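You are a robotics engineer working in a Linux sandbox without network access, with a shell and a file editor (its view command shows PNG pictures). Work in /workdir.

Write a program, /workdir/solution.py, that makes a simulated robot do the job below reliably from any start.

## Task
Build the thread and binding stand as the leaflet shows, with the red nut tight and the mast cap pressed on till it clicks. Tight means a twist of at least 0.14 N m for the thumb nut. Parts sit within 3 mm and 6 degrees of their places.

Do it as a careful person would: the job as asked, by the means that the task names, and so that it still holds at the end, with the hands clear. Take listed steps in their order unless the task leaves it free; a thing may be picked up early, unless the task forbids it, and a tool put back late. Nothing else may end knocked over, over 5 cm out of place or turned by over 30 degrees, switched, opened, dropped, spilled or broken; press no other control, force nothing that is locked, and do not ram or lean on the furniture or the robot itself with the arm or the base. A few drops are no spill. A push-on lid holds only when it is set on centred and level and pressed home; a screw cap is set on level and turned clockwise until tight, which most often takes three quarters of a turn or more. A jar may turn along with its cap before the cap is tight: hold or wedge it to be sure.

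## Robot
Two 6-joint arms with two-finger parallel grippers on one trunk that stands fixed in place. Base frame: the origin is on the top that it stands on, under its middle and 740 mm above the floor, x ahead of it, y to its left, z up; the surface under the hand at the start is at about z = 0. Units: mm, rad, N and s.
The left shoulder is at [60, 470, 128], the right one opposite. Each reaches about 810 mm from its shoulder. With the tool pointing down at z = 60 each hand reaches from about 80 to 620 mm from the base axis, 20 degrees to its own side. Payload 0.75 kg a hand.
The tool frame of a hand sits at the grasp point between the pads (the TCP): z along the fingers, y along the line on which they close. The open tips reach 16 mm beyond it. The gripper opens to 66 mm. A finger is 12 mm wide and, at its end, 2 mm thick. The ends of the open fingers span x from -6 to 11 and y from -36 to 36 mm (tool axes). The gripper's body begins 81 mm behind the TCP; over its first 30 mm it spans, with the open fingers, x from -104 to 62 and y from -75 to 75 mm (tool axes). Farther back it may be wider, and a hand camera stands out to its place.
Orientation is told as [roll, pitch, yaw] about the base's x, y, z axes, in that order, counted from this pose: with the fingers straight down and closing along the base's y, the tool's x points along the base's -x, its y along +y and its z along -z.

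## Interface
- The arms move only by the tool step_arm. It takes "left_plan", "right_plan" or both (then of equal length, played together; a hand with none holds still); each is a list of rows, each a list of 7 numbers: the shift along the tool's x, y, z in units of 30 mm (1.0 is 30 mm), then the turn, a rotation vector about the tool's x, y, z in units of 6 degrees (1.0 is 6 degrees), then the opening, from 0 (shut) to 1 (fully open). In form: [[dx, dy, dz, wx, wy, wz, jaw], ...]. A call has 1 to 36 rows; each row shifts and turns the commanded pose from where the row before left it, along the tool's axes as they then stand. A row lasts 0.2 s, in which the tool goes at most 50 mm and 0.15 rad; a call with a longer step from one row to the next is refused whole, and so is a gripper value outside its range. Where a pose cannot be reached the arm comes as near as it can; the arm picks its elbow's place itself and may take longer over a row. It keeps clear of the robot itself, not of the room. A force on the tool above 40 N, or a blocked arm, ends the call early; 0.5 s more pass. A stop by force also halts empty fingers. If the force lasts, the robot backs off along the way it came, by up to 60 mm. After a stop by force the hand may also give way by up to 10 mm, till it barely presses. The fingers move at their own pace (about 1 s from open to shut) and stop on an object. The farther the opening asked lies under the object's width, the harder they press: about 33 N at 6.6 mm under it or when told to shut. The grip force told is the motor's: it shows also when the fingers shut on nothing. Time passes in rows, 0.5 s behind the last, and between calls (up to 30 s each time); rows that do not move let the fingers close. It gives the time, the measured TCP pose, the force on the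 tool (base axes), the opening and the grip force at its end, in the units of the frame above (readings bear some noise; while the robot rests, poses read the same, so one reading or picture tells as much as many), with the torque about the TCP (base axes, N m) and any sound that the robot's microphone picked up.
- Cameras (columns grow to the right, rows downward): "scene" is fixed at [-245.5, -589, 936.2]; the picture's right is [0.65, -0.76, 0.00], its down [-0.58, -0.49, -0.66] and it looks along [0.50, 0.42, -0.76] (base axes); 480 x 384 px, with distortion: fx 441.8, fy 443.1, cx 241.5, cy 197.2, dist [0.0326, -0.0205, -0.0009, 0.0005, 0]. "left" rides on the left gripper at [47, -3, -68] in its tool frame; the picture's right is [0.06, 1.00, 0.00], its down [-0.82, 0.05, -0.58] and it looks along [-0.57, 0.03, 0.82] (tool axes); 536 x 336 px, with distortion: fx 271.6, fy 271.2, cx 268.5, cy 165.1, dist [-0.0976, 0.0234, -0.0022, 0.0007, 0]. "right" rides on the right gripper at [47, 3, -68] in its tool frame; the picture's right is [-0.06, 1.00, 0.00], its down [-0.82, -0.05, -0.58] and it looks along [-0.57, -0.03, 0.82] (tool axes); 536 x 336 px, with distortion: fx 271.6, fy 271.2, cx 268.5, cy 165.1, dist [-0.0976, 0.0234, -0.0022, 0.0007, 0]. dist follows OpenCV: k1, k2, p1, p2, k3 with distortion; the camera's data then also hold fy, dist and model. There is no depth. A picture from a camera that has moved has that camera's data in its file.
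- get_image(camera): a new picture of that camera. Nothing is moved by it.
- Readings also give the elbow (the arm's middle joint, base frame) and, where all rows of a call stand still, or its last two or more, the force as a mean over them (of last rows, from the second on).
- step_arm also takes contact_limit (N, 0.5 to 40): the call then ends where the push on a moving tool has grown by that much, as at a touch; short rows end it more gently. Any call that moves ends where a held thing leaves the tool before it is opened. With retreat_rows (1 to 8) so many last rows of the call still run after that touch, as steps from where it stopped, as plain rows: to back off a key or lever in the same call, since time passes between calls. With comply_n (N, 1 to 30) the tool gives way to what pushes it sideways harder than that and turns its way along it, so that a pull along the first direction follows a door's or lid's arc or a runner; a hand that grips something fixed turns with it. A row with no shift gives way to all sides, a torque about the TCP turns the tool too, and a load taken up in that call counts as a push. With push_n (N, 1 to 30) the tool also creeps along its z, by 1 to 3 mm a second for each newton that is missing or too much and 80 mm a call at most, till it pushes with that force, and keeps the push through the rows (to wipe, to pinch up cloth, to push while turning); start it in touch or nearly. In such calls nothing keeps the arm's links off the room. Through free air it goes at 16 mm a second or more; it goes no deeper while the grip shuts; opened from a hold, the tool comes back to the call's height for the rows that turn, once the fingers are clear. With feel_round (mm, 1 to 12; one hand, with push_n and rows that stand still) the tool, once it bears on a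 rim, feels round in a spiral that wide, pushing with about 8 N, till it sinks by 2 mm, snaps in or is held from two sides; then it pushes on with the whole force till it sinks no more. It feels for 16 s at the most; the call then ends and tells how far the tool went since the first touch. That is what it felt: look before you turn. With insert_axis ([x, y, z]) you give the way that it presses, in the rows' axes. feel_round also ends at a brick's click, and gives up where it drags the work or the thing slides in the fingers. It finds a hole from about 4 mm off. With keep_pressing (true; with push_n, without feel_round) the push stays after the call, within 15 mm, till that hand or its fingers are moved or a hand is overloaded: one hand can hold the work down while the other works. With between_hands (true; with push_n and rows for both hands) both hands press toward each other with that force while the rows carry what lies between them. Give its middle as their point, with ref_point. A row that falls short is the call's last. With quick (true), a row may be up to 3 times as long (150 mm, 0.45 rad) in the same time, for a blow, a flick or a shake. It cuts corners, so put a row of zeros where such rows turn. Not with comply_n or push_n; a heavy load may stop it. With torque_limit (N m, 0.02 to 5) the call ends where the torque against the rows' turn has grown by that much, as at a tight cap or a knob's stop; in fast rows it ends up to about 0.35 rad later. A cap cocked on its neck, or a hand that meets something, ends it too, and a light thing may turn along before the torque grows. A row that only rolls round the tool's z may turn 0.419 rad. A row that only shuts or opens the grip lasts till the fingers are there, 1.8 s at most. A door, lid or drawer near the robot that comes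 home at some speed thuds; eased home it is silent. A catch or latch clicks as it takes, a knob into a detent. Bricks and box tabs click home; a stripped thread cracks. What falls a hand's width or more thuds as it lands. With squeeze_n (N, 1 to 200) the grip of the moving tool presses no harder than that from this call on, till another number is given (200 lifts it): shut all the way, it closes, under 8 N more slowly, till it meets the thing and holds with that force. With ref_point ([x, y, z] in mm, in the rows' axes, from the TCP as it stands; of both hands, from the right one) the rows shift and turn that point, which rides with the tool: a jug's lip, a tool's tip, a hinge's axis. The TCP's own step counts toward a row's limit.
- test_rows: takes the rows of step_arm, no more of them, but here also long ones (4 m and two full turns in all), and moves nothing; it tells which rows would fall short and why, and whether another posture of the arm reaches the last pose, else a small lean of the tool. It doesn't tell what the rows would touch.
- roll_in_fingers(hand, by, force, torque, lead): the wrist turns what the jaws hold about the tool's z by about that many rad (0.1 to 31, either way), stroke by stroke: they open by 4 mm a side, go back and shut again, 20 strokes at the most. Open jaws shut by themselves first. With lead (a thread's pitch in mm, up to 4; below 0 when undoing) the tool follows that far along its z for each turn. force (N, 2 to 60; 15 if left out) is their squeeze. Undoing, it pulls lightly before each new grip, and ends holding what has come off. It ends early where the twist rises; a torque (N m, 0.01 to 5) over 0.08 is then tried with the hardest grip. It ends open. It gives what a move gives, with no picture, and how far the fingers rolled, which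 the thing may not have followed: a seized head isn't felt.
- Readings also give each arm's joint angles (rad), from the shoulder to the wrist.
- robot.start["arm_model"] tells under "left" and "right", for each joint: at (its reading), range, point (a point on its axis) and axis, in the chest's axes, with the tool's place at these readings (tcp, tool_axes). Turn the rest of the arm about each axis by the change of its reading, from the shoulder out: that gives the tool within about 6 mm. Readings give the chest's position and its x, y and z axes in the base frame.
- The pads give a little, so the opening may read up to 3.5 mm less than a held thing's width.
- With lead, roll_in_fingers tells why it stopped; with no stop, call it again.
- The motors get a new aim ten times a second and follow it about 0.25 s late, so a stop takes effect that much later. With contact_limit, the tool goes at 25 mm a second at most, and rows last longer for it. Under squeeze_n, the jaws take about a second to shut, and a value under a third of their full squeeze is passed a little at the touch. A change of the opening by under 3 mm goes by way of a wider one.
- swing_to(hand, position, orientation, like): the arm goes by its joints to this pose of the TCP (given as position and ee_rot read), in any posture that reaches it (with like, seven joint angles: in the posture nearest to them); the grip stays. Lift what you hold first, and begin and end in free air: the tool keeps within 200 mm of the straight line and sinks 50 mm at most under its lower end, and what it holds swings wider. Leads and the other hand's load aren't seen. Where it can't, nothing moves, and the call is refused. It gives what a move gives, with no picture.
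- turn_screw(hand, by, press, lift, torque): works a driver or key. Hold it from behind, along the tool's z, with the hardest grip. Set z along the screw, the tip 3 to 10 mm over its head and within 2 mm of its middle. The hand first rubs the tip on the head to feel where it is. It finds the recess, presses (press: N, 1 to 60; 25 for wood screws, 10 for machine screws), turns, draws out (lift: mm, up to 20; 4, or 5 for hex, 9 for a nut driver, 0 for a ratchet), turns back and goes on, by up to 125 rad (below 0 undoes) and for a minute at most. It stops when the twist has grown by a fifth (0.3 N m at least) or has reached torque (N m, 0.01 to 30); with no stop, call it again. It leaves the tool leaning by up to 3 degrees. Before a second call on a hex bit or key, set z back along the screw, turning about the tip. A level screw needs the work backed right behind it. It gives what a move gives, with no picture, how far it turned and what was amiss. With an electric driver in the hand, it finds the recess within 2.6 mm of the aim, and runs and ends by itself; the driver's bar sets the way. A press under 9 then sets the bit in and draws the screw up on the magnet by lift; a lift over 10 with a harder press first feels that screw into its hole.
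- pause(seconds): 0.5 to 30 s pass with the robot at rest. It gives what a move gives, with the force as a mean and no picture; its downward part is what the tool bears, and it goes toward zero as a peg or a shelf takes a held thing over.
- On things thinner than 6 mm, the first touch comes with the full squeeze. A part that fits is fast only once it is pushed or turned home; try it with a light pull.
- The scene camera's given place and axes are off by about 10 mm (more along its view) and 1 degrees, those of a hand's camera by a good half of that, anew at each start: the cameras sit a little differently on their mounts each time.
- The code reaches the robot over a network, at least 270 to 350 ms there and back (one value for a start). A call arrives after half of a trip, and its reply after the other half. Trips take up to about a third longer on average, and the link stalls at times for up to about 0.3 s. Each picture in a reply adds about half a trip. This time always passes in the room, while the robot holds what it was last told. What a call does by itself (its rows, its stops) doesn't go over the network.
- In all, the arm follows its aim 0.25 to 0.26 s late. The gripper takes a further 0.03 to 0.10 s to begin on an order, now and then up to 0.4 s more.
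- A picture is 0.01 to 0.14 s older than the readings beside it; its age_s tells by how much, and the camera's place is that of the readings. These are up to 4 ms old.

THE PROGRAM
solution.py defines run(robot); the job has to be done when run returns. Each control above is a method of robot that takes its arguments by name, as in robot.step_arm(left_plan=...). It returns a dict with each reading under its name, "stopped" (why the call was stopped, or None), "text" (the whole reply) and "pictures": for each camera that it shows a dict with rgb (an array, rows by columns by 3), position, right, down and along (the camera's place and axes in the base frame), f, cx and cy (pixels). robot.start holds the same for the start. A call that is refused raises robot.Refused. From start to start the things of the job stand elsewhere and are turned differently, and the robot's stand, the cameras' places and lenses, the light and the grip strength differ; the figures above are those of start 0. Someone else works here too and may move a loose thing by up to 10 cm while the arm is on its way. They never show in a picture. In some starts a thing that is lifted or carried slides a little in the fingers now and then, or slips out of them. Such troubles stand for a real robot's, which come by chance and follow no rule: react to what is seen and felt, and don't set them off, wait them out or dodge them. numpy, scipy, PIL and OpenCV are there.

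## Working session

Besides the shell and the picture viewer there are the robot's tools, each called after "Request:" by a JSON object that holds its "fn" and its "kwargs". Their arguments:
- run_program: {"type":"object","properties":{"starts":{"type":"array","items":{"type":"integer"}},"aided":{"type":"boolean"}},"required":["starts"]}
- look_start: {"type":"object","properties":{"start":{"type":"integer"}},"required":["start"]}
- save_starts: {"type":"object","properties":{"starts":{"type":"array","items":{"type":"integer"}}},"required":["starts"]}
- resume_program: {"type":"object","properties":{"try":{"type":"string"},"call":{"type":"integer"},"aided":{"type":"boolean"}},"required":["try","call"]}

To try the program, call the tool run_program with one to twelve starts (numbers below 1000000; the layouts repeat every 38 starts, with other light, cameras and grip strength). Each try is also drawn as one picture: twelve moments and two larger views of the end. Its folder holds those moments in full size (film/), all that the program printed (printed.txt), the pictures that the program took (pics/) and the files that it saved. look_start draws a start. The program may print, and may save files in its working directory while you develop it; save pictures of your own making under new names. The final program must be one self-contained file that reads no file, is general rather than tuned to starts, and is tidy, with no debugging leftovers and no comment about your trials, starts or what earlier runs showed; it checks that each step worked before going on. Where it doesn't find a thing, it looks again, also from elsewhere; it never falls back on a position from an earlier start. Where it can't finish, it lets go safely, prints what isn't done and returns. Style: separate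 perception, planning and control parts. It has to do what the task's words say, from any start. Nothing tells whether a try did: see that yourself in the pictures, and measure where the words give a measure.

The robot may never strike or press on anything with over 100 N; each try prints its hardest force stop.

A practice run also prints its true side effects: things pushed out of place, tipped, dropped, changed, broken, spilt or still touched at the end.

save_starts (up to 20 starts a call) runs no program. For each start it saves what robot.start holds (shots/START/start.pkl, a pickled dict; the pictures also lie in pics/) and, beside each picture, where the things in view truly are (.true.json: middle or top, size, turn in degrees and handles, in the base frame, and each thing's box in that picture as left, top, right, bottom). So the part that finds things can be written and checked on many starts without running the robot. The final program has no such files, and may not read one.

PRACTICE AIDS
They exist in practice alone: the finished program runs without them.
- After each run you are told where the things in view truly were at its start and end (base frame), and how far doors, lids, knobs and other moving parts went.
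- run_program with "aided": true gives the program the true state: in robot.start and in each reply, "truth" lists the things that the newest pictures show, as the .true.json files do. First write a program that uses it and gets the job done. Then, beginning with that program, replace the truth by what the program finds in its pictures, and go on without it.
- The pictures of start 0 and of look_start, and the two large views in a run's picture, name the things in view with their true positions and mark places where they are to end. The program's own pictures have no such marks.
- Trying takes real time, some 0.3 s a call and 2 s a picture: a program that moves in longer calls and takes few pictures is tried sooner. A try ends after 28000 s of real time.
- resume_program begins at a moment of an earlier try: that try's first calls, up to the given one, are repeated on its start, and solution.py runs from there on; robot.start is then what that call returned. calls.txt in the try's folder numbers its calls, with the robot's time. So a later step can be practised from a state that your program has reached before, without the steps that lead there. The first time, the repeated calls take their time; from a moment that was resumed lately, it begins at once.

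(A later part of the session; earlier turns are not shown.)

```bash
cd /workdir && cat src/38_scene.py
```

```text
# ======================================================================================
# Perception 3: finding things by colour and following them by their edges
# ======================================================================================

# log(red / green), log(blue / green), leeway of both, and the range of log brightness (table: 0)
COLOURS = {
    "base": (-0.12, 0.10, 0.07, -1.0, -0.25), "disc": (-0.19, 0.12, 0.08, -0.6, 0.3),
    "blue cone": (-0.36, 0.55, 0.22, -1.7, -0.3), "yellow cone": (0.06, -1.05, 0.3, -1.3, 0.0),
    "foam": (0.42, -0.82, 0.2, -1.0, 0.0), "felt": (-0.62, -0.42, 0.22, -1.6, -0.5),
    "guide": (-0.6, 0.01, 0.24, -1.6, -0.4), "nut": (1.05, 0.04, 0.42, -1.6, -0.4),
    "collar": (0.22, -0.8, 0.34, -1.7, 0.0), "roll": (0.01, 0.06, 0.12, -2.6, -1.1),
    "plate": (-0.02, 0.03, 0.08, -1.8, -0.75), "holder": (-0.04, 0.05, 0.08, -1.6, -0.5),
    "cap": (-0.02, 0.05, 0.1, -2.3, -0.8)}
COUNTS = {"pin": 2, "plate": 2, "foam": 2, "holder": 2, "disc": 2}
POLES = ("pin", "mast")
TURN_MATTERS = ("base", "rack", "guide", "mast", "leaflet")
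TABLE = ((-90, 820), (-860, 660))
NEAREST_WALLS = (680.0, -580.0)         # x of the wall ahead and y of the wall on the right, till they are seen
HELD_CREEP = np.array([0.15, 0.05, 0.15, 0.003, 0.005, 0.002])     # along and about the tool's axes
HELD_SLIDE = np.array([3.0, 0.2, 3.0, 0.02, 0.06, 0.01])


def colour_mask(picture, kind):
    red, blue, leeway, darkest, brightest = COLOURS[kind]
    shades = picture.shades
    return ((np.hypot(shades[..., 0] - red, shades[..., 1] - blue) < leeway)
            & (shades[..., 2] > darkest) & (shades[..., 2] < brightest))


def stands_out(picture, kind, frame, free):
    """Whether a thing's silhouette has its colour, and most of what lies round it has another."""
    body = picture.silhouette(SHAPES[kind].hulls, frame)
    inner, ring = (grown(1 - body, 1) == 0) & free, (grown(body, 5) > grown(body, 2)) & free
    if not inner.any() or not ring.any():
        return False
    unlike = norm((picture.shades[ring] - np.median(picture.shades[inner], axis=0)) * (3, 3, 1))
    return colour_mask(picture, kind)[inner].mean() > 0.55 and np.mean(unlike > (0.6 if kind == "cap" else 0.25)) > 0.55


def resting(kind, across):
    """Deviations of a thing that lies on something level."""
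    return [across, across, 0.02, 1e-4, 1e-4, across / 200 if kind in TURN_MATTERS else 1e-5]


class Thing(Body):
    """A part. `place` is "table", "rack", "hand", "seat" (on the stand, not yet home) or "stand";
    `evidence` counts good sightings."""

    def __init__(self, states, kind, parent, local, deviations, place="table"):
        super().__init__(states, parent, local, deviations)
        self.kind, self.shape, self.place, self.evidence = kind, SHAPES[kind], place, 0.0


class World:
    def __init__(self, start):
        self.states = Filter()
        self.arms = {side: ArmModel(self.states, side, start) for side in SHOULDERS}
        self.things = []
        self.trial = Body(self.states, None, np.eye(4), np.zeros(6))
        self.last_seen, self.walls, self.bumps = {}, list(NEAREST_WALLS), {side: [] for side in SHOULDERS}
        self.fixtures = [(SHAPES["arm foot"], pose((*shoulder[:2], 0))) for shoulder in SHOULDERS.values()]
        self.fixtures.append((SHAPES["post"], pose()))

    def add(self, kind, parent, local, deviations, place="table"):
        self.things.append(Thing(self.states, kind, parent, local, deviations, place))
        return self.things[-1]

    def all(self, kind, *places):
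        """The things of a kind, the best attested first."""
        found = [thing for thing in self.things if thing.kind == kind and (not places or thing.place in places)]
        return sorted(found, key=lambda thing: -thing.evidence)

    def one(self, kind):
        return next(iter(self.all(kind)), None)

    def solid_things(self):
        return [thing for thing in self.things if thing.evidence > 0.7 or thing.place != "table" or thing.kind not in COLOURS]

    def forget(self, thing):
        self.last_seen[thing.kind] = thing.position
        self.things = [other for other in self.things if other is not thing]

    def detail_base(self, base):
        """From now on the sockets and the stud are measured each by itself."""
        base.shape, base.place = SHAPES["deck"], "stand"
        for kind, y in FITTINGS:
            self.add(kind, base, pose((0, y, BASE_TOP)), [0.25, 0.25, 0.1, 0.002, 0.002, 0.002], "stand")

    def grasp(self, thing, arm, grip):
        """Hangs a thing on the hand whose fingers have just shut on it and drawn it to their middle."""
        tips = to_world(thing.pose @ grip, PAD)
        thing.pass_to(arm, [0.3, 0.3, 0.2, 0.006, 0.006, 0.006])
        thing.place = "hand"
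        thing.shake(arm.pose @ pose(PAD), [0, 5, 0, 0.01, 0, 0])
        rates = arm.pose[:3, 1] @ self.relative_spread(thing, arm, tips)[0][:3]
        weight = np.array([[1 / 0.4 ** 2]])
        self.states.measure(rates[None], weight, -weight[0] * to_local(arm.pose, tips)[1])

    def disturb(self, base, pole):
        """Allows that the base has crept, and that a pole has rocked in its socket."""
        self.states.loosen(base.part, resting("base", 0.05) * np.array([1, 1, 0, 0, 0, 1]))
        if pole:
            pole.shake(pole.pose @ pose((0, 0, 10)), [0, 0, 0, 0.002, 0.002, 0])

    def relative_spread(self, body, other, point):
        rates = twist_at(point) @ (body.rates() - other.rates())
        return rates, rates @ self.states.spread @ rates.T

    def prepare(self, picture, body, shape):
        """A fit for a body, with the rates of its measurement and the doubt that no picture removes."""
        camera = self.arms[picture.camera].camera
        picture.pose, frame = camera.pose, body.pose
        rates, spread = self.relative_spread(body, camera, frame[:3, 3])
        sight = to_world(frame, shape.centre) - picture.eye
        floor = np.diag([(0.03 + 0.0005 * norm(sight)) ** 2] * 3 + [0.003 ** 2] * 3)
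        floor[:3, :3] += 0.005 ** 2 * np.outer(sight, sight) + (shape is SHAPES["deck"]) * 0.6 ** 2 * np.eye(3)
        carry = twist_at(frame[:3, 3] - to_world(frame, shape.centre))
        floor = carry @ floor @ carry.T
        blockers = [(thing.shape, thing.pose) for thing in self.things if thing is not body]
        return Fit(picture, shape, frame, spread + floor, blockers), rates, floor

    def accept(self, fit, rates, floor):
        damping = np.linalg.inv(np.eye(6) + fit.weight @ floor)
        self.states.measure(rates, damping @ fit.weight, damping @ fit.pull)
        fit.picture.pose = self.arms[fit.picture.camera].camera.pose

    def calibrate_fingers(self, pictures):
        """Places a camera relative to its fingers, the one thing that is dark in all its pictures of an opening."""
        picture = copy(pictures[0])
        picture.analyse(np.clip(np.max([each.image for each in pictures], axis=0), 80, 150))
        self.aim(picture)
        arm, picture.blocked[:] = self.arms[picture.camera], 0
        rates, spread = self.relative_spread(arm, arm.camera, arm.pose[:3, 3])
        floor = np.diag(np.square([0.2, 0.2, 0.3, 0.003, 0.003, 0.003]))
        fit = Fit(picture, jaws_shape(picture.opening), arm.pose, spread + floor)
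        fit.seek()
        good = fit.refine((14, 9, 6, 4, 3, 2, 1.5)) and fit.support > 0.6 and fit.surprise < 40
        picture.fits.append((fit, good, "fingers"))
        if good:
            self.accept(fit, rates, floor)
        return good

    def aim(self, picture):
        """Sets the camera's arm to its posture in the picture and marks what the robot itself hides."""
        arm = self.arms[picture.camera]
        arm.read(picture.told @ inverse(arm.mount))
        picture.pose, picture.blocked[:] = arm.camera.pose, 0
        picture.block_fingers(arm.pose, 4)

    def track(self, picture, thing, least=0.55):
        """Measures a known thing. True if it is there, False if it should show but does not fit, else None."""
        if thing.kind == "leaflet" or norm(thing.position - picture.eye) > (750 if thing.kind == "base" else 600):
            return None
        if thing.place == "hand":
            return self.track_held(picture, thing)
        fit, rates, floor = self.prepare(picture, thing, thing.shape)
        if len(fit.local) < 16 or (fit.share < 0.3 and thing.place == "table" and thing.kind in COLOURS.keys() - {"base"}):
            return None
        fit.seek()
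        good = fit.refine() and fit.support > least and fit.surprise < 25
        if good and thing.place == "table" and thing.kind in COLOURS and thing.evidence < 4:
            good = stands_out(picture, thing.kind, fit.frame, picture.blocked == 0)
        picture.fits.append((fit, good, thing.kind))
        if good:
            self.accept(fit, rates, floor)
            thing.evidence += fit.support * fit.share
        return good

    def regain(self, picture, thing):
        """Tries again on a thing that did not fit, allowing that it was nudged and that the arm is further off."""
        spread, root = self.states.spread.copy(), thing.parent or thing
        self.states.loosen(root.part, resting(root.kind, 5))
        self.states.loosen(self.arms[picture.camera].play, 1.5 * ArmModel.PLAY)
        if thing.kind in POLES:
            thing.shake(thing.pose, [0, 0, 0, 0.015, 0.015, 0])
        good = self.track(picture, thing, 0.68)
        if not good:
            self.states.spread = spread
        return bool(good)

    def track_held(self, picture, thing):
        """Measures a thing in the fingers, where it may have slid or swung about the fingertips."""
        tips = thing.parent.pose @ pose(PAD - (0, 0, 2))
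        known, spread = thing.pose, self.states.spread.copy()
        trials = []
        swings = (None, 0, *(side * 0.15 * step for step in range(1, 6) for side in (-1, 1)))
        end_on = thing.kind == "pin" and thing.parent.side == picture.camera
        for swing in swings[:1] if end_on else swings:
            self.states.spread = spread.copy()
            thing.move_to(tips @ pose(rotation=about(1, swing or 0)) @ inverse(tips) @ known)
            thing.shake(tips, HELD_CREEP if swing is None else HELD_SLIDE)
            fit, rates, floor = self.prepare(picture, thing, thing.shape)
            if len(fit.local) >= 16:
                fit.seek()
                if fit.refine():
                    merit = fit.match - 0.004 * fit.surprise - (0 if swing is None else 0.04 + 0.1 * abs(swing))
                    trials.append((merit, fit, rates, floor, self.states.spread))
            if swing == 0 and (not trials or max(trial[1].support for trial in trials) > 0.7):
                break
        self.states.spread = spread
        thing.move_to(known)
        if not trials:
            return None
        _, fit, rates, floor, spread = max(trials, key=lambda trial: trial[0])
        picture.fits.append((fit, fit.support > 0.55, thing.kind))
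        if fit.support > 0.55:
            self.states.spread = spread
            thing.move_to(fit.start)
            self.accept(fit, rates, floor)
        return fit.support > 0.55

    def absorb(self, picture, subjects=()):
        """Updates everything that a picture shows, the plainest things first; returns those that were measured."""
        def plainness(thing):
            share = picture.shows(to_world(thing.pose, np.vstack(thing.shape.hulls))).mean()
            return (thing.place != "hand", thing.kind not in POLES,
                    share ** 1.5 * min(thing.shape.radius / norm(thing.position - picture.eye), 0.1))

        self.aim(picture)
        verdicts = {}
        for thing in sorted(self.things, key=plainness, reverse=True):
            verdicts[thing] = self.track(picture, thing)
            if verdicts[thing] is False and thing in subjects and thing.place != "hand":
                verdicts[thing] = self.regain(picture, thing)
        free = (picture.blocked | picture.arm_silhouette()) == 0
        for shape, frame in self.fixtures:
            free &= grown(picture.silhouette(shape.hulls, frame), 3) == 0
        for thing, verdict in verdicts.items():
            if verdict is False and thing.place == "table" and self.is_gone(picture, thing):
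                self.forget(thing)
            elif verdict is not False or thing.place != "table" or thing.kind not in COLOURS:
                free &= grown(picture.silhouette(thing.shape.hulls, thing.pose), 2) == 0
        found = [thing for kind in COLOURS if len(self.all(kind, "stand", "hand")) < COUNTS.get(kind, 1)
                 for thing in self.discover(picture, kind, free)]
        picture.free = free
        return [thing for thing, verdict in verdicts.items() if verdict] + found

    def is_gone(self, picture, thing):
        """Whether the picture shows bare table where the thing should be."""
        area = (picture.silhouette(thing.shape.hulls, thing.pose) > 0) & (picture.blocked == 0)
        if thing.kind not in COLOURS or area.sum() < 40:
            return False
        shades = picture.shades[area]
        return np.mean((shades[:, 2] > -0.35) & (norm(shades[:, :2]) < 0.06)) > 0.75

    def discover(self, picture, kind, free):
        """New things of a kind among the free pixels, which shrink by what is found."""
        colour, found, shape = colour_mask(picture, kind), [], SHAPES[kind]
        blobs = cv2.morphologyEx((colour & free).astype(np.uint8), cv2.MORPH_OPEN, np.ones((3, 3), np.uint8))
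        count, labels, stats, centres = cv2.connectedComponentsWithStats(blobs)
        for blob in np.argsort(-stats[1:, 4])[:8] + 1:
            spot = picture.at_height(centres[blob], shape.centre[2])[0]
            if (stats[blob, 4] < 14 or not all(low < v < high for v, (low, high) in zip(spot, TABLE))
                    or norm(spot - picture.eye) > 620):
                continue
            yaw = 0.0
            if kind == "guide":
                cloud = picture.at_height(np.argwhere(labels == blob)[:, ::-1], shape.centre[2])
                along = np.linalg.eigh(np.cov(np.nan_to_num(cloud[:, :2] - spot[:2]).T))[1][:, 1]
                yaw = wrap(math.atan2(along[1], along[0]) - np.pi / 2, np.pi)
            frame = pose((*spot[:2], 0), about(2, yaw))
            if not 0.2 < stats[blob, 4] / (picture.silhouette(shape.hulls, frame).sum() + 1) < 2.5:
                continue
            frame = self.cover(picture, shape, frame, np.where(colour & free, 1.0, -1.0 * free))
            thing = self.confirm(picture, kind, frame, free)
            if thing:
                free &= grown(picture.silhouette(shape.hulls, thing.pose), 2) == 0
                found.append(thing)
        return found

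    @staticmethod
    def cover(picture, shape, frame, merit):
        """Shifts a shape over the table till its silhouette covers the most merit."""
        for reach in (0.6, 0.15, 0.05):
            mask = picture.silhouette(shape.hulls, frame)
            left, top, width, height = cv2.boundingRect(mask)
            if not width:
                break
            pad = int(reach * max(width, height)) + 2
            area = np.pad(merit.astype(np.float32), pad)[top:top + height + 2 * pad, left:left + width + 2 * pad]
            scores = cv2.matchTemplate(area, mask[top:top + height, left:left + width].astype(np.float32), cv2.TM_CCORR)
            steps = np.arange(-pad, pad + 1)
            shift = np.array(cv2.minMaxLoc(scores - 0.02 * np.hypot(steps, steps[:, None]))[3]) - pad
            middle = np.array([left + width / 2, top + height / 2])
            ends = picture.at_height([middle, middle + shift], shape.centre[2])
            frame = shifted(frame, np.nan_to_num(ends[1] - ends[0]))
        return frame

    def confirm(self, picture, kind, frame, free):
        """Adds a thing near this pose if its edges and colour bear it out."""
        shape = SHAPES[kind]
        rivals = [thing for thing in self.things if thing.place == "table" and thing.kind in COLOURS
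                  and norm(thing.position - frame[:3, 3]) < thing.shape.high[0] + shape.high[0] - 4]
        self.trial.hang(None, frame, resting(kind, 10))
        fit, rates, floor = self.prepare(picture, self.trial, shape)
        fit.blockers = [(solid, where) for solid, where in fit.blockers
                        if all(norm(where[:3, 3] - rival.position) > 0.01 for rival in rivals)]
        fit.trace()
        if not fit.refine((10, 7, 5, 3, 2, 1.5) if kind == "base" else (4, 3, 2, 1.5)):
            return None
        good = (fit.support > 0.7 and fit.share > (0.3 if kind == "base" else 0.6) and fit.surprise < 25
                and stands_out(picture, kind, fit.frame, free)
                and all(rival.kind == kind or rival.evidence < 1.5 for rival in rivals))
        picture.fits.append((fit, good, "new " + kind))
        if not good:
            return None
        self.things = [thing for thing in self.things if thing not in rivals]
        thing = self.add(kind, None, frame, resting(kind, 10))
        self.accept(fit, self.relative_spread(thing, self.arms[picture.camera].camera, frame[:3, 3])[0], floor)
        thing.evidence = fit.support * fit.share
        return thing

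    def votes(self, pictures, merit_of, points, frames):
        """For each pose, the merit that the pictures hold at the points, per point."""
        spots = (np.einsum("kij,nj->kni", frames[:, :3, :3], points) + frames[:, None, :3, 3]).astype(np.float32)
        total = np.zeros(len(frames))
        for picture in pictures:
            local = to_local(picture.pose.astype(np.float32), spots)
            pixels = np.rint(picture.pixels(local)).astype(int)
            inside = ((pixels >= 0) & (pixels < picture.size)).all(axis=-1) & (local[..., 2] < 750)
            pixels[~inside] = 0
            total += (merit_of[picture][pixels[..., 1], pixels[..., 0]] * inside).mean(axis=1)
        return total

    def find_walls(self, pictures):
        """A wall shows by the dark line along its foot."""
        merit_of = {}
        for picture in pictures:
            ridge = cv2.morphologyEx(np.maximum(picture.shades[..., 2], -0.6), cv2.MORPH_BLACKHAT, np.ones((21, 21), np.uint8))
            merit_of[picture] = np.clip(ridge * 10 - 0.5, -0.5, 1) * picture.free
        for axis, span in enumerate(((-600, 600), (0, 700))):
            outward = np.sign(NEAREST_WALLS[axis])
            places = NEAREST_WALLS[axis] + outward * np.arange(-30, 300, 4)
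            line = np.outer(np.linspace(*span, 40), np.eye(3)[1 - axis])
            votes = self.votes(pictures, merit_of, line, pose(np.outer(places, np.eye(3)[axis])))
            if votes.max() > 0.6:
                self.walls[axis] = places[votes.argmax()] + outward * 6

    def find_leaflet(self, pictures):
        """The leaflet is the board that is covered in fine print."""
        merit_of = {}
        for picture in pictures:
            paper = cv2.morphologyEx(picture.shades[..., 2], cv2.MORPH_CLOSE, np.ones((9, 9)))
            marks = np.uint8((paper > -0.2) & (paper - picture.shades[..., 2] > 0.08) & picture.free)
            printed = cv2.morphologyEx(cv2.morphologyEx(marks, cv2.MORPH_CLOSE, np.ones((21, 21))), cv2.MORPH_OPEN, np.ones((11, 11)))
            merit_of[picture] = (1.6 * printed - 0.6) * picture.free
        points = np.array([(0, y, z) for y in np.linspace(-195, 195, 9) for z in np.linspace(20, 280, 5)])
        margin = np.array([(-10, y, -15) for y in np.linspace(-195, 195, 9)]
                          + [(0, y, z) for y in (-225, 225) for z in np.linspace(20, 280, 4)])
        best = np.array([(TABLE[0][1] + 300) / 2, 0.0, 0.0])
        for reach, step in (((250, 600, 0.0), (20, 20, 1)), ((20, 20, 0.12), (5, 5, 0.04))):
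            grid = best + np.stack(np.meshgrid(*(np.arange(-r, r + s / 2, s) for r, s in zip(reach, step))), -1).reshape(-1, 3)
            frames = pose(grid * (1, 1, 0), about(2, grid[:, 2]) @ about(1, LEAFLET_LEAN))
            votes = self.votes(pictures, merit_of, points, frames) - self.votes(pictures, merit_of, margin, frames) / 2
            best = grid[votes.argmax()]
        if votes.max() > 0.3:
            self.add("leaflet", None, frames[votes.argmax()], np.zeros(6))
        return votes.max()

    def find_rack(self, pictures):
        """The rack shows by the three grey poles that stand in it."""
        merit_of = {}
        for picture in pictures:
            shades = picture.shades
            ridge = cv2.morphologyEx(np.maximum(shades[..., 2], -0.8), cv2.MORPH_BLACKHAT, np.ones((21, 21), np.uint8))
            grey = (norm(shades[..., :2]) < 0.06) & (shades[..., 2] > -0.8)
            merit_of[picture] = (np.clip(ridge * 10 - 0.7, -0.7, 1) * grey - 0.7 * ~grey) * (picture.blocked == 0)
        mast = np.array([(0, 0, z) for z in np.linspace(50, 220, 8)])
        pins = np.array([(0, y, z) for y in RACK_PIN_YS for z in np.linspace(45, 100, 4)])
        grid = np.stack(np.meshgrid(np.arange(150, TABLE[0][1] - 100, 5), np.arange(-400, 560, 5), [0]), -1).reshape(-1, 3)
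        spots = grid[np.argsort(-self.votes(pictures, merit_of, mast, pose(grid)))[:25]]
        nearby = np.array([(x, y, 0) for x in (-1.25, 1.25) for y in (-1.25, 1.25)])
        frames = pose((spots[:, None] + nearby).reshape(-1, 1, 3), about(2, np.arange(0, 2 * np.pi, 0.03))).reshape(-1, 4, 4)
        votes = self.votes(pictures, merit_of, np.vstack([mast[::2], pins]), frames)
        if votes.max() > 0.8:
            rack = self.add("rack", None, frames[votes.argmax()], [2, 2, 0.02, 1e-4, 1e-4, 0.03])
            for kind, y in (("mast", 0), ("pin", RACK_PIN_YS[0]), ("pin", RACK_PIN_YS[1])):
                slack = [0.2, 0.2, 0.05, 0.008, 0.008, 0.02 if kind == "mast" else 1e-5]
                self.add(kind, rack, pose((0, y, RACK_FLOOR)), slack, "rack")
        return votes.max()
```

```bash
cd /workdir && cat src/50_space.py src/55_grips.py src/58_views.py
```

```text
# ======================================================================================
# Planning 1: free room and routes
# ======================================================================================

ROUTE_MARGIN, ARMS_APART = 20.0, 20.0


def backed(tool, distance):
    """The pose drawn back along the fingers."""
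    return shifted(tool, -distance * tool[..., :3, 2])


def load_balls(shape, local):
    """Small balls over the surface of a held thing, in tool axes."""
    points = np.vstack([hull + share * (hull[::-1] - hull) * (0, 0, 1) for hull in shape.hulls
                        for share in np.linspace(0, 0.5, 1 + int(np.ptp(hull[:, 2]) / 30))])
    points = points[np.unique(np.floor(points / 12), axis=0, return_index=True)[1]]
    return np.c_[to_world(local, points), np.ones(len(points))]


class Space:
    """The room that one arm has. `load` is a held (shape, pose in the tool frame); `ignored` things may
    be touched; without `company` the other arm is taken to make way."""

    def __init__(self, world, side, opening, load=None, ignored=(), company=True):
        self.shoulder, self.walls, self.bumps = world.arms[side].shoulder, world.walls, world.bumps[side]
        self.tool_balls = np.vstack([HAND_BALLS, finger_balls(opening)] + ([load_balls(*load)] if load else []))
        self.solids = [(thing.shape, thing.pose) for thing in world.solid_things()
                       if thing not in ignored and thing.parent is not world.arms[side]]
        self.solids += [(shape, frame) for shape, frame in world.fixtures]
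        self.own_foot = world.fixtures[list(SHOULDERS).index(side)][1]
        self.other = world.arms[OTHER[side]].balls() if company else None

    def clearance(self, joints, floor=0.0, horizon=45.0):
        """The least gap in each posture, up to the horizon; the table counts as lying at z = floor."""
        centres, radii = arm_balls(link_frames(self.shoulder, joints), self.tool_balls)
        gaps = np.minimum.reduce([centres[..., 2] - floor, self.walls[0] - centres[..., 0], centres[..., 1] - self.walls[1]]) - radii
        radii = np.broadcast_to(radii, gaps.shape)
        for shape, frame in self.solids:
            local = to_local(frame, centres)
            near = (np.abs(local - shape.centre) - (shape.high - shape.centre)).max(axis=-1) < radii + horizon
            if frame is self.own_foot:
                near[:, :len(ARM_BALLS)] = False
            if near.any():
                gaps[near] = np.minimum(gaps[near], shape.distance(local[near]) - radii[near])
        if self.other:
            apart = cdist(centres.reshape(-1, 3), self.other.centres) - self.other.radii
            gaps = np.minimum(gaps, apart.min(axis=1).reshape(gaps.shape) - radii - ARMS_APART)
        bumps = [self.sweep(bump, joints.reshape(-1, 6)) / 2 - 10 for bump in self.bumps]
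        return np.min([np.minimum(gaps.min(axis=1), horizon), *bumps], axis=0)

    def postures(self, tools):
        """Joint angles for tool poses, and whether each is within the joints' ranges."""
        joints = solve_joints(self.shoulder, tools)
        return np.nan_to_num(joints), joint_room(joints) > 0

    @staticmethod
    def sweep(start, end):
        """How far the hand's corners travel between two postures, roughly."""
        return norm((end - start) * (450, 450, 400, 200, 220, 100))

    def is_clear(self, start, end, terminals):
        """Whether a joint move keeps the margin, which tapers off toward the route's tight terminals."""
        joints = np.linspace(start, end, 2 + int(self.sweep(start, end) / 14))
        wanted = np.min([np.minimum(ROUTE_MARGIN, gap - 2 + 0.15 * np.maximum(self.sweep(posture, joints) - 50, 0))
                         for posture, gap in terminals], axis=0)
        return all((self.clearance(joints[part]) >= wanted[part]).all() for part in (slice(2, None, 4), slice(None)))

    def route(self, start, goal):
        """Postures to pass on a short free way, or None: a roadmap that is checked as it is searched."""
        nodes, known = np.array([start, goal]), {}
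        terminals = list(zip(nodes, self.clearance(nodes)))
        exits = [shifted(backed(tool, back), rise * UP) for tool in forward(self.shoulder, nodes)
                 for back, rise in ((0, 30), (0, 70), (35, 0), (75, 0), (30, 40))]
        joints, valid = self.postures(np.array(exits))
        tucked = [(end[0], lift, bend, 0, 1.7, end[5]) for end in nodes for lift, bend in ((-0.15, 1.45), (0.15, 0.95))]
        nodes, random = np.vstack([nodes, joints[valid], tucked]), np.random.default_rng(0)
        for count in (0, 80, 300):
            shares = np.clip(random.uniform(-0.3, 1.3, (count, 1)), 0, 1)
            tools = forward(self.shoulder, start + shares * (goal - start))
            inward = (self.shoulder - tools[:, :3, 3]) * (1, 1, 0)
            scale = random.uniform(0.15, 1, (count, 1))
            shifts = random.uniform(0, 240, (count, 1)) * UP + random.uniform(0, 0.5, (count, 1)) * inward
            joints, valid = self.postures(shifted(tools, scale * (shifts + random.normal(0, (110, 110, 40), (count, 3)))))
            joints = joints[valid]
            nodes = np.vstack([nodes, joints[self.clearance(joints) > ROUTE_MARGIN + 4]]) if valid.any() else nodes
            lengths = self.sweep(nodes[:, None], nodes) + 30
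            for edge, clear in known.items():
                lengths[edge] = lengths[edge[::-1]] = lengths[edge] * clear
            for _ in range(100 + count):
                before = dijkstra(lengths, indices=1, return_predecessors=True)[1]
                if before[0] < 0:
                    break
                chain = [0]
                while chain[-1] != 1:
                    chain.append(before[chain[-1]])
                for edge in zip(chain, chain[1:]):
                    if edge not in known:
                        known[edge] = self.is_clear(*nodes[list(edge)], terminals)
                    if not known[edge]:
                        lengths[edge] = lengths[edge[::-1]] = 0
                        break
                else:
                    return nodes[chain[1:]]
        return None


# ======================================================================================
# Planning 2: the leaflet's steps, and how and with which hand to take each part
# ======================================================================================

# A part goes on the upright axis at y along the base. Heights are those of its underside: it can
# catch at the gates and ends at its seat. The slack is how far off the axis it still slips in.
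Step = namedtuple("Step", "kind y gates seat slack")
PIN_YS, PIN_TOP = (OUTER_PIN_Y, INNER_PIN_Y), BASE_TOP + PIN_LENGTH
MAST_TOP = BASE_TOP + MAST_LENGTH
STEPS = (*(Step("pin", y, (PIN_SOCKET_TOP,), BASE_TOP, 1.0) for y in PIN_YS),
         *(Step("plate", y, (PIN_TOP,), PIN_SOCKET_TOP, 1.0) for y in PIN_YS),
         *(Step("foam", y, (PIN_TOP, 47.8), 35.8, 1.2) for y in PIN_YS),
         *(Step("holder", y, (PIN_TOP,), 47.8, 1.0) for y in PIN_YS),
         Step("blue cone", OUTER_PIN_Y, (PIN_TOP, 89), 44.8, 3.0), Step("yellow cone", INNER_PIN_Y, (PIN_TOP, 89), 44.8, 3.0),
         Step("felt", STUD_Y, (STUD_TOP, SHAFT_TOP), BOSS_TOP, 1.2), Step("disc", STUD_Y, (STUD_TOP, SHAFT_TOP), 31.4, 1.2),
         Step("roll", STUD_Y, (STUD_TOP, 46.3), 35.3, 1.6), Step("disc", STUD_Y, (STUD_TOP, SHAFT_TOP), 56.9, 1.2),
         Step("collar", STUD_Y, (STUD_TOP, SHAFT_TOP), 72, 1.2), Step("nut", STUD_Y, (STUD_TOP,), 92.3, 1.0),
         Step("mast", MAST_Y, (MAST_SOCKET_TOP,), BASE_TOP, 1.0),
         Step("guide", MAST_Y, (MAST_TOP,), BASE_TOP + MAST_SHOULDER, 1.0), Step("cap", MAST_Y, (MAST_TOP,), 253, 1.0))

# width between the fingers, heights of the fingertips on the part, usable leans (degrees)
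Grip = namedtuple("Grip", "width heights leans")
LEANS = (0, 10, 20, 30, 40, -15, -30)
GRIPS = {
    "pin": Grip(8, (40, 50, 60), (0, 15, 30, 40, 50, -15, -25)),
    "plate": Grip(21.8, (5.5,), LEANS), "foam": Grip(57.8, (2,), LEANS), "holder": Grip(28, (16,), LEANS),
    "blue cone": Grip(52, (85,), (*LEANS, 50)), "yellow cone": Grip(52, (85,), (*LEANS, 50)),
    "felt": Grip(40, (2,), LEANS), "disc": Grip(35.8, (6.5,), LEANS), "roll": Grip(28.5, (12.5,), (0, 10, 20, -15)),
    "collar": Grip(24, (4,), LEANS), "nut": Grip(31.6, (5,), LEANS),
    "mast": Grip(12, (170, 190, 210), (0, 10, 20, 30, 40, 50, -15)),
    "guide": Grip(19.6, (3,), (*LEANS, 50)), "cap": Grip(17.6, (4,), (*LEANS, 50))}
SYMMETRY = {"mast": 4, "guide": 2}          # all other parts are round
HOVER, OVERHEAD = 55.0, 22.0
ROLL_WALL, ROLL_CANT = 33.75, math.radians(8)
Carry = namedtuple("Carry", "merit side thing grip")


def spins(kind):
    """The turns about its own axis that leave a part looking the same."""
    count = SYMMETRY.get(kind, 24)
    return pose(rotation=about(2, np.arange(count) * 2 * np.pi / count))


def jaw_opening(kind):
    return min(GRIPS[kind].width + 16, FULL_OPENING)


def leaving_opening(kind):
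    return min(GRIPS[kind].width + (5 if kind == "roll" else 10), FULL_OPENING)


def grip_poses(kind):
    """(cost, pose of the tool in the part's frame) for the ways to hold a part, apart from their spins.
    The roll is pinched by its wall, with the hand canted away from the stud that will pass through it."""
    for rank, height in enumerate(GRIPS[kind].heights):
        for lean in np.radians(GRIPS[kind].leans):
            for side in (-1, 1) if kind == "roll" else (0,):
                rotation = about(0, -side * ROLL_CANT) @ tool_rotation(np.pi / 2 * (kind == "guide"), lean)
                tips = np.array([0, side * ROLL_WALL, height + 5 * abs(math.sin(lean))])
                grip = pose(tips - rotation @ (PAD * (kind != "nut", 1, 1)), rotation)
                if (SHAPES[kind].distance(to_world(grip, HAND_BALLS[:, :3])) > HAND_BALLS[:, 3] + 5).all():
                    yield 1.5 * abs(lean) + (lean < 0) + 0.3 * rank, grip


def station_merit(space, tools, rise, reserve=1.0):
    """How well each tool pose can be reached along the fingers and from above; -inf if it cannot.
    Plans keep a reserve of room, which may be used up when they are carried out."""
    stages = np.stack([tools, backed(tools, HOVER / 2), backed(tools, HOVER),
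                       shifted(tools, rise / 2 * UP), shifted(tools, rise * UP)])
    joints = solve_joints(space.shoulder, stages)
    room, merit = joint_room(joints).min(axis=0), np.full(len(tools), -np.inf)
    valid = room > 0.01 + 0.04 * reserve
    if valid.any():
        gaps = space.clearance(joints[:, valid].reshape(-1, 6), floor=-30).reshape(len(stages), -1).min(axis=0)
        twist = np.abs(joints[0, valid, 5]) + 2 * np.abs(joints[0, valid, 3])
        merit[valid] = np.where(gaps > 2.5 * reserve, -8 / np.maximum(gaps, 1) - 0.15 / room[valid] - 0.15 * twist, -np.inf)
    return merit


def lift_of(thing):
    """How far a part must rise to come free."""
    return {"rack": 50.0, "seat": 0.0}.get(thing.place, 25.0)


def working_room(world, side, thing, slim=False):
    """The room round a hand that works on a thing, with the fingers opened for taking or (slim) for leaving."""
    opening = leaving_opening(thing.kind) - 5 if slim else jaw_opening(thing.kind)
    return Space(world, side, opening, ignored=[thing], company=False)


def best_setting(space, kind, grip, target, drop, reserve=1.0):
    """(merit, tool pose) for setting a part that is held by this grip on the target from `drop` above it."""
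    tools = target @ spins(kind) @ grip
    merit = station_merit(space, shifted(tools, 3 * UP), drop, reserve)
    return merit.max(), tools[merit.argmax()]


def plan_carry(world, thing, start, target, drop):
    """The best way for one hand to take a part at the start pose and set it on the target, or None.
    The nut goes onto its stud in an upright hand, which can then turn it."""
    options, upright = [], thing.kind == "nut" and target[2, 3] > BASE_TOP
    for side in SHOULDERS:
        taking_room, leaving_room = working_room(world, side, thing), working_room(world, side, thing, slim=True)
        for cost, grip in grip_poses(thing.kind):
            setting = best_setting(leaving_room, thing.kind, grip, target, drop)[0]
            if np.isfinite(setting) and not (upright and grip[2, 2] > -0.999):
                grips = spins(thing.kind) @ grip
                taking = station_merit(taking_room, start @ grips, lift_of(thing))
                options.append(Carry(taking.max() + setting - cost, side, thing, grips[taking.argmax()]))
    return max((option for option in options if np.isfinite(option.merit)), key=lambda option: option.merit, default=None)


def free_spots(world, thing):
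    """Poses on the table with room for a part and the fingers round it, the roomy ones near the middle first."""
    spots = np.stack(np.meshgrid(np.arange(110, 560, 20.0), np.arange(-400, 401, 20.0), [5.0]), axis=-1).reshape(-1, 3)
    solids = [(other.shape, other.pose) for other in world.solid_things() if other is not thing] + world.fixtures
    room = np.min([shape.distance(to_local(frame, spots)) for shape, frame in solids], axis=0) - thing.shape.high[:2].max()
    room[np.min([norm(spots - frame[:3, 3]) - shape.high[0] for shape, frame in world.fixtures], axis=0) < 125] = 0
    merit = np.minimum(room, 45) - 0.1 * np.abs(spots[:, 1]) - 0.03 * spots[:, 0]
    chosen = []
    for spot in spots[room > 12][np.argsort(-merit[room > 12])] * (1, 1, 0):
        if all(norm(spot - other) > 55 for other in chosen):
            chosen.append(spot)
    return [pose(spot, about(2, yaw)) for spot in chosen[:14] for yaw in (np.arange(4) * np.pi / 4 if thing.kind == "guide" else [0])]


def plan_relay(world, thing, target, drop):
    """(carry, pose on the table) that brings a part to where it can be taken for the target, or None."""
    options = []
    for spot in free_spots(world, thing):
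        onward = plan_carry(world, thing, spot, target, drop)
        first = onward and plan_carry(world, thing, thing.pose, spot, OVERHEAD)
        if first:
            options.append((first.merit + onward.merit, first, spot))
        if len(options) == 4:
            break
    return max(options, key=lambda option: option[0])[1:] if options else None


class HoleBelief:
    """Where a fit truly lies, relative to where the pictures put it; every miss rules some of it out."""

    PITCH, SCATTER = 0.25, 0.6

    def __init__(self, slack):
        self.slack = slack
        self.grid = np.stack(np.meshgrid(*[np.arange(-20, 21) * self.PITCH] * 2), axis=-1)
        self.chance = np.exp(-0.5 * (norm(self.grid) / 0.6) ** 2) + 0.03 * np.exp(-0.5 * (norm(self.grid) / 1.6) ** 2)

    def missed_at(self, offset):
        self.chance *= 1 - 0.85 / (1 + np.exp((norm(self.grid - offset) - 0.9 * self.slack) / 0.15))

    def best(self):
        caught = cv2.GaussianBlur(self.chance, (0, 0), math.hypot(self.SCATTER, self.slack / 2) / self.PITCH)
        return self.grid.reshape(-1, 2)[caught.argmax()]


# ======================================================================================
# Planning 3: where to look from
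# ======================================================================================

CAMERA_LEAN, OFF_AXIS = math.radians(35), math.radians(12)
SIDE_VIEW = {"dips": (18, 28, 40, 52), "distances": (150, 185, 230, 290, 370)}
TOP_VIEW = {"dips": (50, 65, 80), "distances": (220, 280, 340, 420)}


def vantages(world, side, points, subjects, dips, distances, avoid=(), keep_off=()):
    """Tool poses, best first, from which a hand's camera sees the points past everything but the subjects.
    Sight lines along the directions in `avoid` add little and rank low; `keep_off` are poses
    that the other hand must stay free to take."""
    heading, dip, distance = (grid.ravel() for grid in np.meshgrid(np.radians(np.arange(0, 360, 15)), np.radians(dips), distances))
    sights = np.c_[np.cos(dip) * np.cos(heading), np.cos(dip) * np.sin(heading), -np.sin(dip)]
    eyes = points.mean(axis=0) - sights * distance[:, None]
    rotations = tool_rotation(heading, np.pi / 2 - dip + OFF_AXIS - CAMERA_LEAN)
    tools = pose(eyes - rotations @ world.arms[side].mount[:3, 3], rotations)
    space = Space(world, side, FULL_OPENING)
    other = world.arms[OTHER[side]]
    standing = space.other
    space.other = other.balls([other.joints, *(solve_joints(other.shoulder, tool) for tool in keep_off)])
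    joints = solve_joints(space.shoulder, tools)
    valid = np.flatnonzero(joint_room(joints) > 0.08)
    valid = valid[space.clearance(joints[valid]) > ROUTE_MARGIN + 4] if len(valid) else valid
    merit = -distance / 120 - dip - 0.15 * (np.abs(joints[:, 5]) + 2 * np.abs(joints[:, 3]))
    for direction in avoid:
        merit -= 2 * (sights @ direction / np.cos(dip)) ** 2
    blockers = [(thing.shape, thing.pose) for thing in world.solid_things() if thing not in subjects]
    blockers += [*world.fixtures, (standing, np.eye(4))]
    clutter = [(shape, frame) for shape, frame in blockers[:-1] if subjects and shape.high[2] > 60]
    valid, ranked = valid[np.argsort(-merit[valid])], []
    for i in valid[:60]:
        hidden = np.any([shape.hides(to_local(frame, points), to_local(frame, eyes[i]), margin=-0.5)
                         for shape, frame in blockers], axis=0)
        backed_by = np.any([0 * hidden] + [shape.hides(to_local(frame, points), to_local(frame, eyes[i]), -8, (-3.0, 0.0))
                                           for shape, frame in clutter], axis=0)
        ranked.append((merit[i] - 5 * hidden.mean() - 1.2 * backed_by.mean(), tools[i]))
        if merit[i] <= max(option[0] for option in ranked):
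            break
    return [tool for _, tool in sorted(ranked, key=lambda option: -option[0])]
```

```bash
cd /workdir && cat src/70_control.py src/80_survey.py src/90_job.py
```

```text
# ======================================================================================
# Control 1: moving a hand along true poses, against the joints' sag and friction
# ======================================================================================

class Setback(Exception):
    """A step did not work as planned."""


class NoWay(Setback):
    """A pose cannot be reached; nothing has moved."""


class Dropped(Setback):
    """The fingers hold nothing."""


SAG = np.array([0, 3.0, 2.6, 20, 10, 0]) * 1e-3              # rad per N m of weight
DRAG = np.array([2.7, 1.0, 7.0, 3.0, 3.5, 3.5]) * 1e-3      # rad that a moving joint trails
DRAG_PER_LOAD = np.array([0, 2.0, 0, 0, 0, 0]) * 1e-3
FELL_SHORT = 12.0
ROW_SHIFT, ROW_TURN = 30.0, math.radians(6)


def row_between(start, end, jaw):
    step = inverse(start) @ end
    return [*(step[:3, 3] / ROW_SHIFT).tolist(), *(turn_vector(step[:3, :3]) / ROW_TURN).tolist(), jaw]


class Hand:
    """One arm. `command` is the pose that the robot was last told, `held` the thing in the fingers."""

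    def __init__(self, robot, world, side):
        self.robot, self.world, self.side, self.model = robot, world, side, world.arms[side]
        self.command = tool_reading(robot.start, side)
        self.jaw, self.held, self.reply, self.sounds = 1.0, None, robot.start, ""
        self.sense, self.bias, self.posture = np.zeros(6), np.zeros(6), self.model.joints

    @property
    def pose(self):
        return self.model.pose

    @property
    def goal(self):
        """The true pose that the last move aimed at."""
        return forward(self.model.shoulder, self.posture)

    @property
    def upthrust(self):
        """The upward force that the motors report; on the way down, friction accounts for some of it."""
        return self.reply[self.side + "_ft_force"][2]

    def take_in(self, reply):
        self.reply, self.sounds = reply, self.sounds + str(reply.get("heard") or "")
        for side, model in self.world.arms.items():
            if side + "_position" in reply:
                model.read(tool_reading(reply, side))
                model.opening = reply[side + "_opening"]
        return reply

    def aim_for(self, joints, push=0.0):
        """The command that brings the joints, moving as `sense` says, to a true posture."""
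        load = self.model.torques(joints, push)
        trail = SAG * load - self.sense * (DRAG + DRAG_PER_LOAD * np.abs(load)) + self.bias
        return forward(SHOULDERS[self.side], joints - self.model.errors(load) - trail)

    def rows_to(self, aim):
        shift, angle = gap_between(self.command, aim)
        stages = [self.command, *blend(self.command, aim, 1 + int(max(shift / 48, angle / 0.145)))]
        self.command = aim
        return [row_between(start, end, self.jaw) for start, end in zip(stages, stages[1:])]

    def rows_along(self, postures, onward=False):
        rows, last, self.posture = [], self.posture if onward else self.model.joints, postures[-1]
        for joints in postures:
            self.sense, last = np.clip(self.sense + (joints - last) / 0.002, -1, 1), joints
            rows += self.rows_to(self.aim_for(joints))
        return rows

    def still(self, count):
        return [[0.0] * 6 + [self.jaw]] * count

    def play(self, rows, **options):
        """Plays rows; False if the robot ended them early."""
        for first in range(0, len(rows), 36):
            reply = self.take_in(self.robot.step_arm(**{self.side + "_plan": rows[first:first + 36]}, **options))
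            if reply["stopped"]:
                return False
        return True

    def resync(self):
        """Gives the robot an absolute command again after it has changed the command by itself."""
        self.sense[:], self.posture = 0, self.model.joints
        for rise in (0, 15, 40, 80):
            self.command = shifted(self.aim_for(self.model.joints), rise * UP)
            angles = Rotation.from_matrix(self.command[:3, :3] @ TOOL_DOWN).as_euler("xyz")
            with suppress(self.robot.Refused):
                return self.take_in(self.robot.swing_to(hand=self.side, position=self.command[:3, 3].tolist(), orientation=angles.tolist()))
        self.command = tool_reading(self.reply, self.side)

    def between(self, waypoints, stride=34.0):
        """Postures a row apart along joint moves through the waypoints."""
        postures = [self.model.joints]
        for end in waypoints:
            tools = forward(self.model.shoulder, np.linspace(postures[-1], end, 9))
            shift, angle = 8 * np.max([gap_between(*pair) for pair in zip(tools, tools[1:])], axis=0)
            count = 2 + int(max(shift / stride, angle / 0.12))
            share = np.linspace(0, 1, count + 1)[1:, None]
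            postures += list(postures[-1] + (share - np.sin(2 * np.pi * share) / 4 / count) * (end - postures[-1]))
            postures.append(end)
        return postures[1:-1]

    def follow(self, postures, free=True, onward=False):
        """Moves through true postures. A move through free air teaches how far the joints trail."""
        start = self.model.joints
        if not self.play(self.rows_along(postures, onward)):
            reason = self.reply["stopped"]
            if free:
                reached = Space.sweep(self.model.joints, np.array(postures)).argmin()
                self.world.bumps[self.side].append(postures[min(reached + 1, len(postures) - 1)])
            self.resync()
            raise Setback(f"the {self.side} hand was {reason}")
        if free and norm(self.pose[:3, 3] - self.goal[:3, 3]) > FELL_SHORT:
            self.world.bumps[self.side].append(self.posture)
            self.resync()
            raise Setback(f"the {self.side} hand fell short")
        if free:
            miss = np.clip(self.model.joints - postures[-1], -0.02, 0.02)
            self.bias += np.where(np.abs(postures[-1] - start) > 0.004, 0.5, 0.2) * miss

    def space(self, **options):
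        load = (self.held.shape, self.held.local) if self.held else None
        return Space(self.world, self.side, self.model.opening, load, **options)

    def travel(self, tool):
        """Goes round all obstacles to a pose."""
        space = self.space()
        goal, valid = space.postures(tool)
        waypoints = space.route(self.model.joints, goal) if valid else None
        if waypoints is None:
            raise NoWay(f"the {self.side} hand finds no free way")
        self.follow(self.between(waypoints))

    def slide(self, tool, stride=12.0, free=True, onward=False):
        """Goes straight to a pose, from where the hand is or (onward) from the last move's goal."""
        start = self.goal if onward else self.pose
        shift, angle = gap_between(start, tool)
        joints = solve_joints(self.model.shoulder, blend(start, tool, 2 + int(max(shift / stride, angle / 0.08))))
        if not np.isfinite(joints).all():
            raise NoWay(f"the {self.side} hand cannot reach there")
        self.follow(joints, free, onward)

    def may_reach(self, tools, opening):
        """Asks the robot, without moving, whether it would let the hand take these poses in turn."""
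        postures = solve_joints(self.model.shoulder, np.array(tools))
        if not np.isfinite(postures).all():
            return False
        aims = [self.command, *map(self.aim_for, [*np.linspace(self.model.joints, postures[0], 5)[1:], *postures[1:]])]
        rows = [row_between(start, end, opening / FULL_OPENING) for start, end in zip(aims, aims[1:])]
        return "fall short" not in self.robot.test_rows(**{self.side + "_plan": rows})["text"]

    def press(self, force):
        """Bears straight down where the hand stands, by commanding as much more as the joints give."""
        self.posture = self.model.joints
        if not self.play(self.rows_to(self.aim_for(self.posture, force)) + self.still(1)):
            self.resync()

    def roll(self, angle, lead, torque):
        """Turns what the fingers hold; returns how far they rolled and why they stopped."""
        reply = self.take_in(self.robot.roll_in_fingers(hand=self.side, by=angle, lead=lead, torque=torque))
        return reply["fingers rolled"], reply["stopped"]

    def set_jaws(self, opening, **options):
        self.jaw = float(np.clip(opening / FULL_OPENING, 0, 1))
        self.play(self.still(1), **options)

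    def picture(self):
        data = self.robot.get_image(camera=self.side)["pictures"][self.side]
        return Picture(self.side, data, self.model.opening, self.world.arms[OTHER[self.side]].balls())

    def look(self, *subjects):
        """Takes a picture and updates the world; returns the things measured in it."""
        return self.world.absorb(self.picture(), subjects)

    def go_to_one_of(self, tools):
        """Travels to the first of these poses to which there is a way; False if there is none."""
        for tool in tools[:3]:
            with suppress(NoWay):
                self.travel(tool)
                return True
        return False


def move_together(hands, waypoints):
    """Plays joint moves of both hands at once."""
    plans = [hand.rows_along(hand.between([goal])) for hand, goal in zip(hands, waypoints)]
    length = max(len(rows) for rows in plans)
    plans = [rows + hand.still(length - len(rows)) for hand, rows in zip(hands, plans)]
    for first in range(0, length, 36):
        reply = hands[0].take_in(hands[0].robot.step_arm(
            **{hand.side + "_plan": rows[first:first + 36] for hand, rows in zip(hands, plans)}))
        if reply["stopped"]:
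            for hand in hands:
                hand.resync()
            break


# ======================================================================================
# Control 2: looking round
# ======================================================================================

# heading toward the robot's middle (degrees), distance from the shoulder, height, lean, further yaw (degrees)
SURVEY_VIEWS = ((55, 300, 320, -0.2, 0), (55, 290, 300, 0, 45), (55, 290, 300, -0.1, -45), (60, 310, 270, -0.35, 0),
                (100, 222, 310, -0.36, 0), (65, 212, 310, -0.38, 0), (25, 200, 310, -0.38, 0), (3, 220, 320, -0.2, 30),
                (12, 220, 320, -0.2, -40), (35, 290, 320, -0.2, -40), (35, 350, 320, 0.2, -40), (55, 330, 320, 0.1, 0))
SURVEY_JAWS = (1, 1, 1, 1, 1, 1, 0.6, 1, 1, 1, 0.25, 1)
REST_VIEW = (10, 230, 300, -0.2, 0)


def view_pose(side, heading, distance, height, lean, yaw):
    inward = -np.sign(SHOULDERS[side][1])
    heading, yaw = inward * math.radians(heading), inward * math.radians(yaw)
    spot = SHOULDERS[side][:2] + distance * np.array([math.cos(heading), math.sin(heading)])
    return pose((*spot, height), tool_rotation(heading + yaw, lean))


def rest(hand):
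    """Takes the hand out of the other's way, and renews its command there."""
    tool = view_pose(hand.side, *REST_VIEW)
    if gap_between(hand.pose, tool)[0] > 30:
        hand.travel(tool)
        hand.resync()


def leave_start(hand):
    """Backs the hand toward its shoulder and up, clear of whatever stands near it."""
    outward = (hand.pose[:3, 3] - hand.model.shoulder) * (1, 1, 0)
    distance = norm(outward)
    tool = shifted(hand.pose, -outward / distance * max(15, distance - 450))
    tool[2, 3] = max(tool[2, 3], 285)
    hand.slide(tool, 30, free=False)
    hand.slide(pose(hand.model.shoulder * (1, 1, 0) + outward / distance * 280 + 320 * UP,
                    tool_rotation(math.atan2(outward[1], outward[0]), -0.1)), 30, free=False)
    hand.resync()


def survey(world, hands):
    """Looks at the table from high up with both hands, and finds the things and the arms' errors."""
    pictures = []
    for hand in hands:
        leave_start(hand)
    for view, jaw in zip(SURVEY_VIEWS, SURVEY_JAWS):
        for hand in hands:
            hand.jaw = jaw
        move_together(hands, [solve_joints(SHOULDERS[hand.side], view_pose(hand.side, *view)) for hand in hands])
        pictures += [hand.picture() for hand in hands]
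    for first in (0, 1):
        for jaw in sorted(set(SURVEY_JAWS), reverse=True):
            world.calibrate_fingers([picture for picture, used in zip(pictures[first::2], SURVEY_JAWS) if used == jaw])
    for find, least in ((world.find_leaflet, 1.2), (world.find_rack, 2.2), (world.find_walls, 0)):
        for picture in pictures:
            world.absorb(picture)
        for picture in pictures:
            world.aim(picture)
        find(pictures)
        world.things = [thing for thing in world.things if thing.evidence > least or thing.kind not in COLOURS]
    world.detail_base(world.one("base"))


# ======================================================================================
# The job
# ======================================================================================

class Job:
    ATTEMPTS = 8

    def __init__(self, robot):
        self.world = World(robot.start)
        self.hands = {side: Hand(robot, self.world, side) for side in SHOULDERS}
        self.done = 0

    def candidates(self, kind):
        things = [thing for thing in self.world.all(kind, "table", "rack") if thing.evidence > 1.2 or thing.place == "rack"]
        return self.world.all(kind, "seat") or things[:COUNTS.get(kind, 1)]

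    def look_at(self, spot, avoid=()):
        """Looks down at a spot on the table with the nearer hand that can; returns the direction of its sight."""
        points = np.array([(x, y, 15) for x in (-50, 0, 50) for y in (-50, 0, 50)]) + spot * (1, 1, 0)
        for side in sorted(SHOULDERS, key=lambda side: norm(SHOULDERS[side] - spot)):
            hand = self.hands[side]
            rest(self.hands[OTHER[side]])
            hand.jaw = 1.0
            if hand.go_to_one_of(vantages(self.world, side, points, (), avoid=avoid, **TOP_VIEW)):
                hand.look()
                sight = (spot - hand.model.camera.position) * (1, 1, 0)
                return [sight / norm(sight)]
        return []

    def search(self, kind):
        """Looks for a part round where it was last seen, then all over the table; checks each find from a second side."""
        centre = self.world.last_seen.get(kind, np.array([300.0, 0, 0]))
        grid = [np.array([x, y, 0.0]) for x in (110, 330, 550) for y in range(-620, 600, 190)]
        checked = []
        for spot in [None, centre, *sorted(grid, key=lambda spot: norm(spot - centre))]:
            sights = [] if spot is None else self.look_at(spot)
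            for thing in self.world.all(kind, "table"):
                if thing not in checked and not self.candidates(kind):
                    checked.append(thing)
                    self.look_at(thing.position, sights)
            if self.candidates(kind):
                return
        raise Setback(f"no {kind} is found")

    def plan(self, seat):
        """A carry for the seat's part, and the spot on the table where it ends if one hand cannot do it."""
        world, target, things = self.world, seat.at(seat.step.seat), self.candidates(seat.step.kind)
        for _ in range(25):
            carries = [plan_carry(world, thing, thing.pose, target, seat.drop) for thing in things]
            carry, spot = max(filter(None, carries), key=lambda option: option.merit, default=None), None
            if not carry:
                relays = (plan_relay(world, thing, target, seat.drop) for thing in things)
                carry, spot = next(filter(None, relays), (None, None))
            if not carry:
                break
            note('carry', carry.side, carry.merit, carry.thing.position, carry.grip[2, 3], tilt_of(carry.grip @ pose(rotation=TOOL_DOWN)) * 57, spot is not None and spot[:2, 3])
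            rest(self.hands[OTHER[carry.side]])
            if body_allows(self.hands[carry.side], carry.thing, carry.grip):
                return carry, spot
        raise Setback(f"the {seat.step.kind} is out of reach")

    def fetch(self, seat):
        """Takes a part for the seat, by way of the table if need be; returns the hand that holds it."""
        for _ in range(3):
            if not self.candidates(seat.step.kind):
                self.search(seat.step.kind)
            carry, spot = self.plan(seat)
            hand = self.hands[carry.side]
            take(hand, carry.thing, carry.grip)
            if spot is None:
                return hand
            set_on_table(hand, spot)
        raise Setback(f"the {seat.step.kind} cannot be brought to the stand")

    def mount(self, step):
        seat = Seat(self.world, step)
        hand = next((hand for hand in self.hands.values() if hand.held), None) or self.fetch(seat)
        watcher = self.hands[OTHER[hand.side]]
        rest(watcher)
        {"nut": Screwing, "cap": Capping}.get(step.kind, Fitting)(hand, watcher, seat).carry_out()

    def put_aside(self, hand):
        for spot in free_spots(self.world, hand.held):
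            with suppress(NoWay):
                return set_on_table(hand, spot)

    def recover(self, step):
        """Frees the hands after a setback; a part is put down to be taken anew, only a pole stays in the hand."""
        seat = Seat(self.world, step)
        for hand in self.hands.values():
            if hand.held:
                hand.play(hand.still(4))
                check_hold(hand)
                offset = seat.offset(hand.held)
                if norm(offset[:2]) < 15 and offset[2] < step.gates[0] + 10:
                    hand.slide(holding_pose(hand, seat.at(step.gates[0] + OVERHEAD)), 6, free=False)
                if hand.held.kind not in POLES:
                    rest(self.hands[OTHER[hand.side]])
                    self.put_aside(hand)

    def carry_out(self, step):
        for _ in range(self.ATTEMPTS):
            try:
                return self.mount(step)
            except Setback as setback:
                trouble = setback
                note('SETBACK', setback)
            try:
                self.recover(step)
            except Setback as setback:
                note('SETBACK in recovery', setback)
        raise trouble
```

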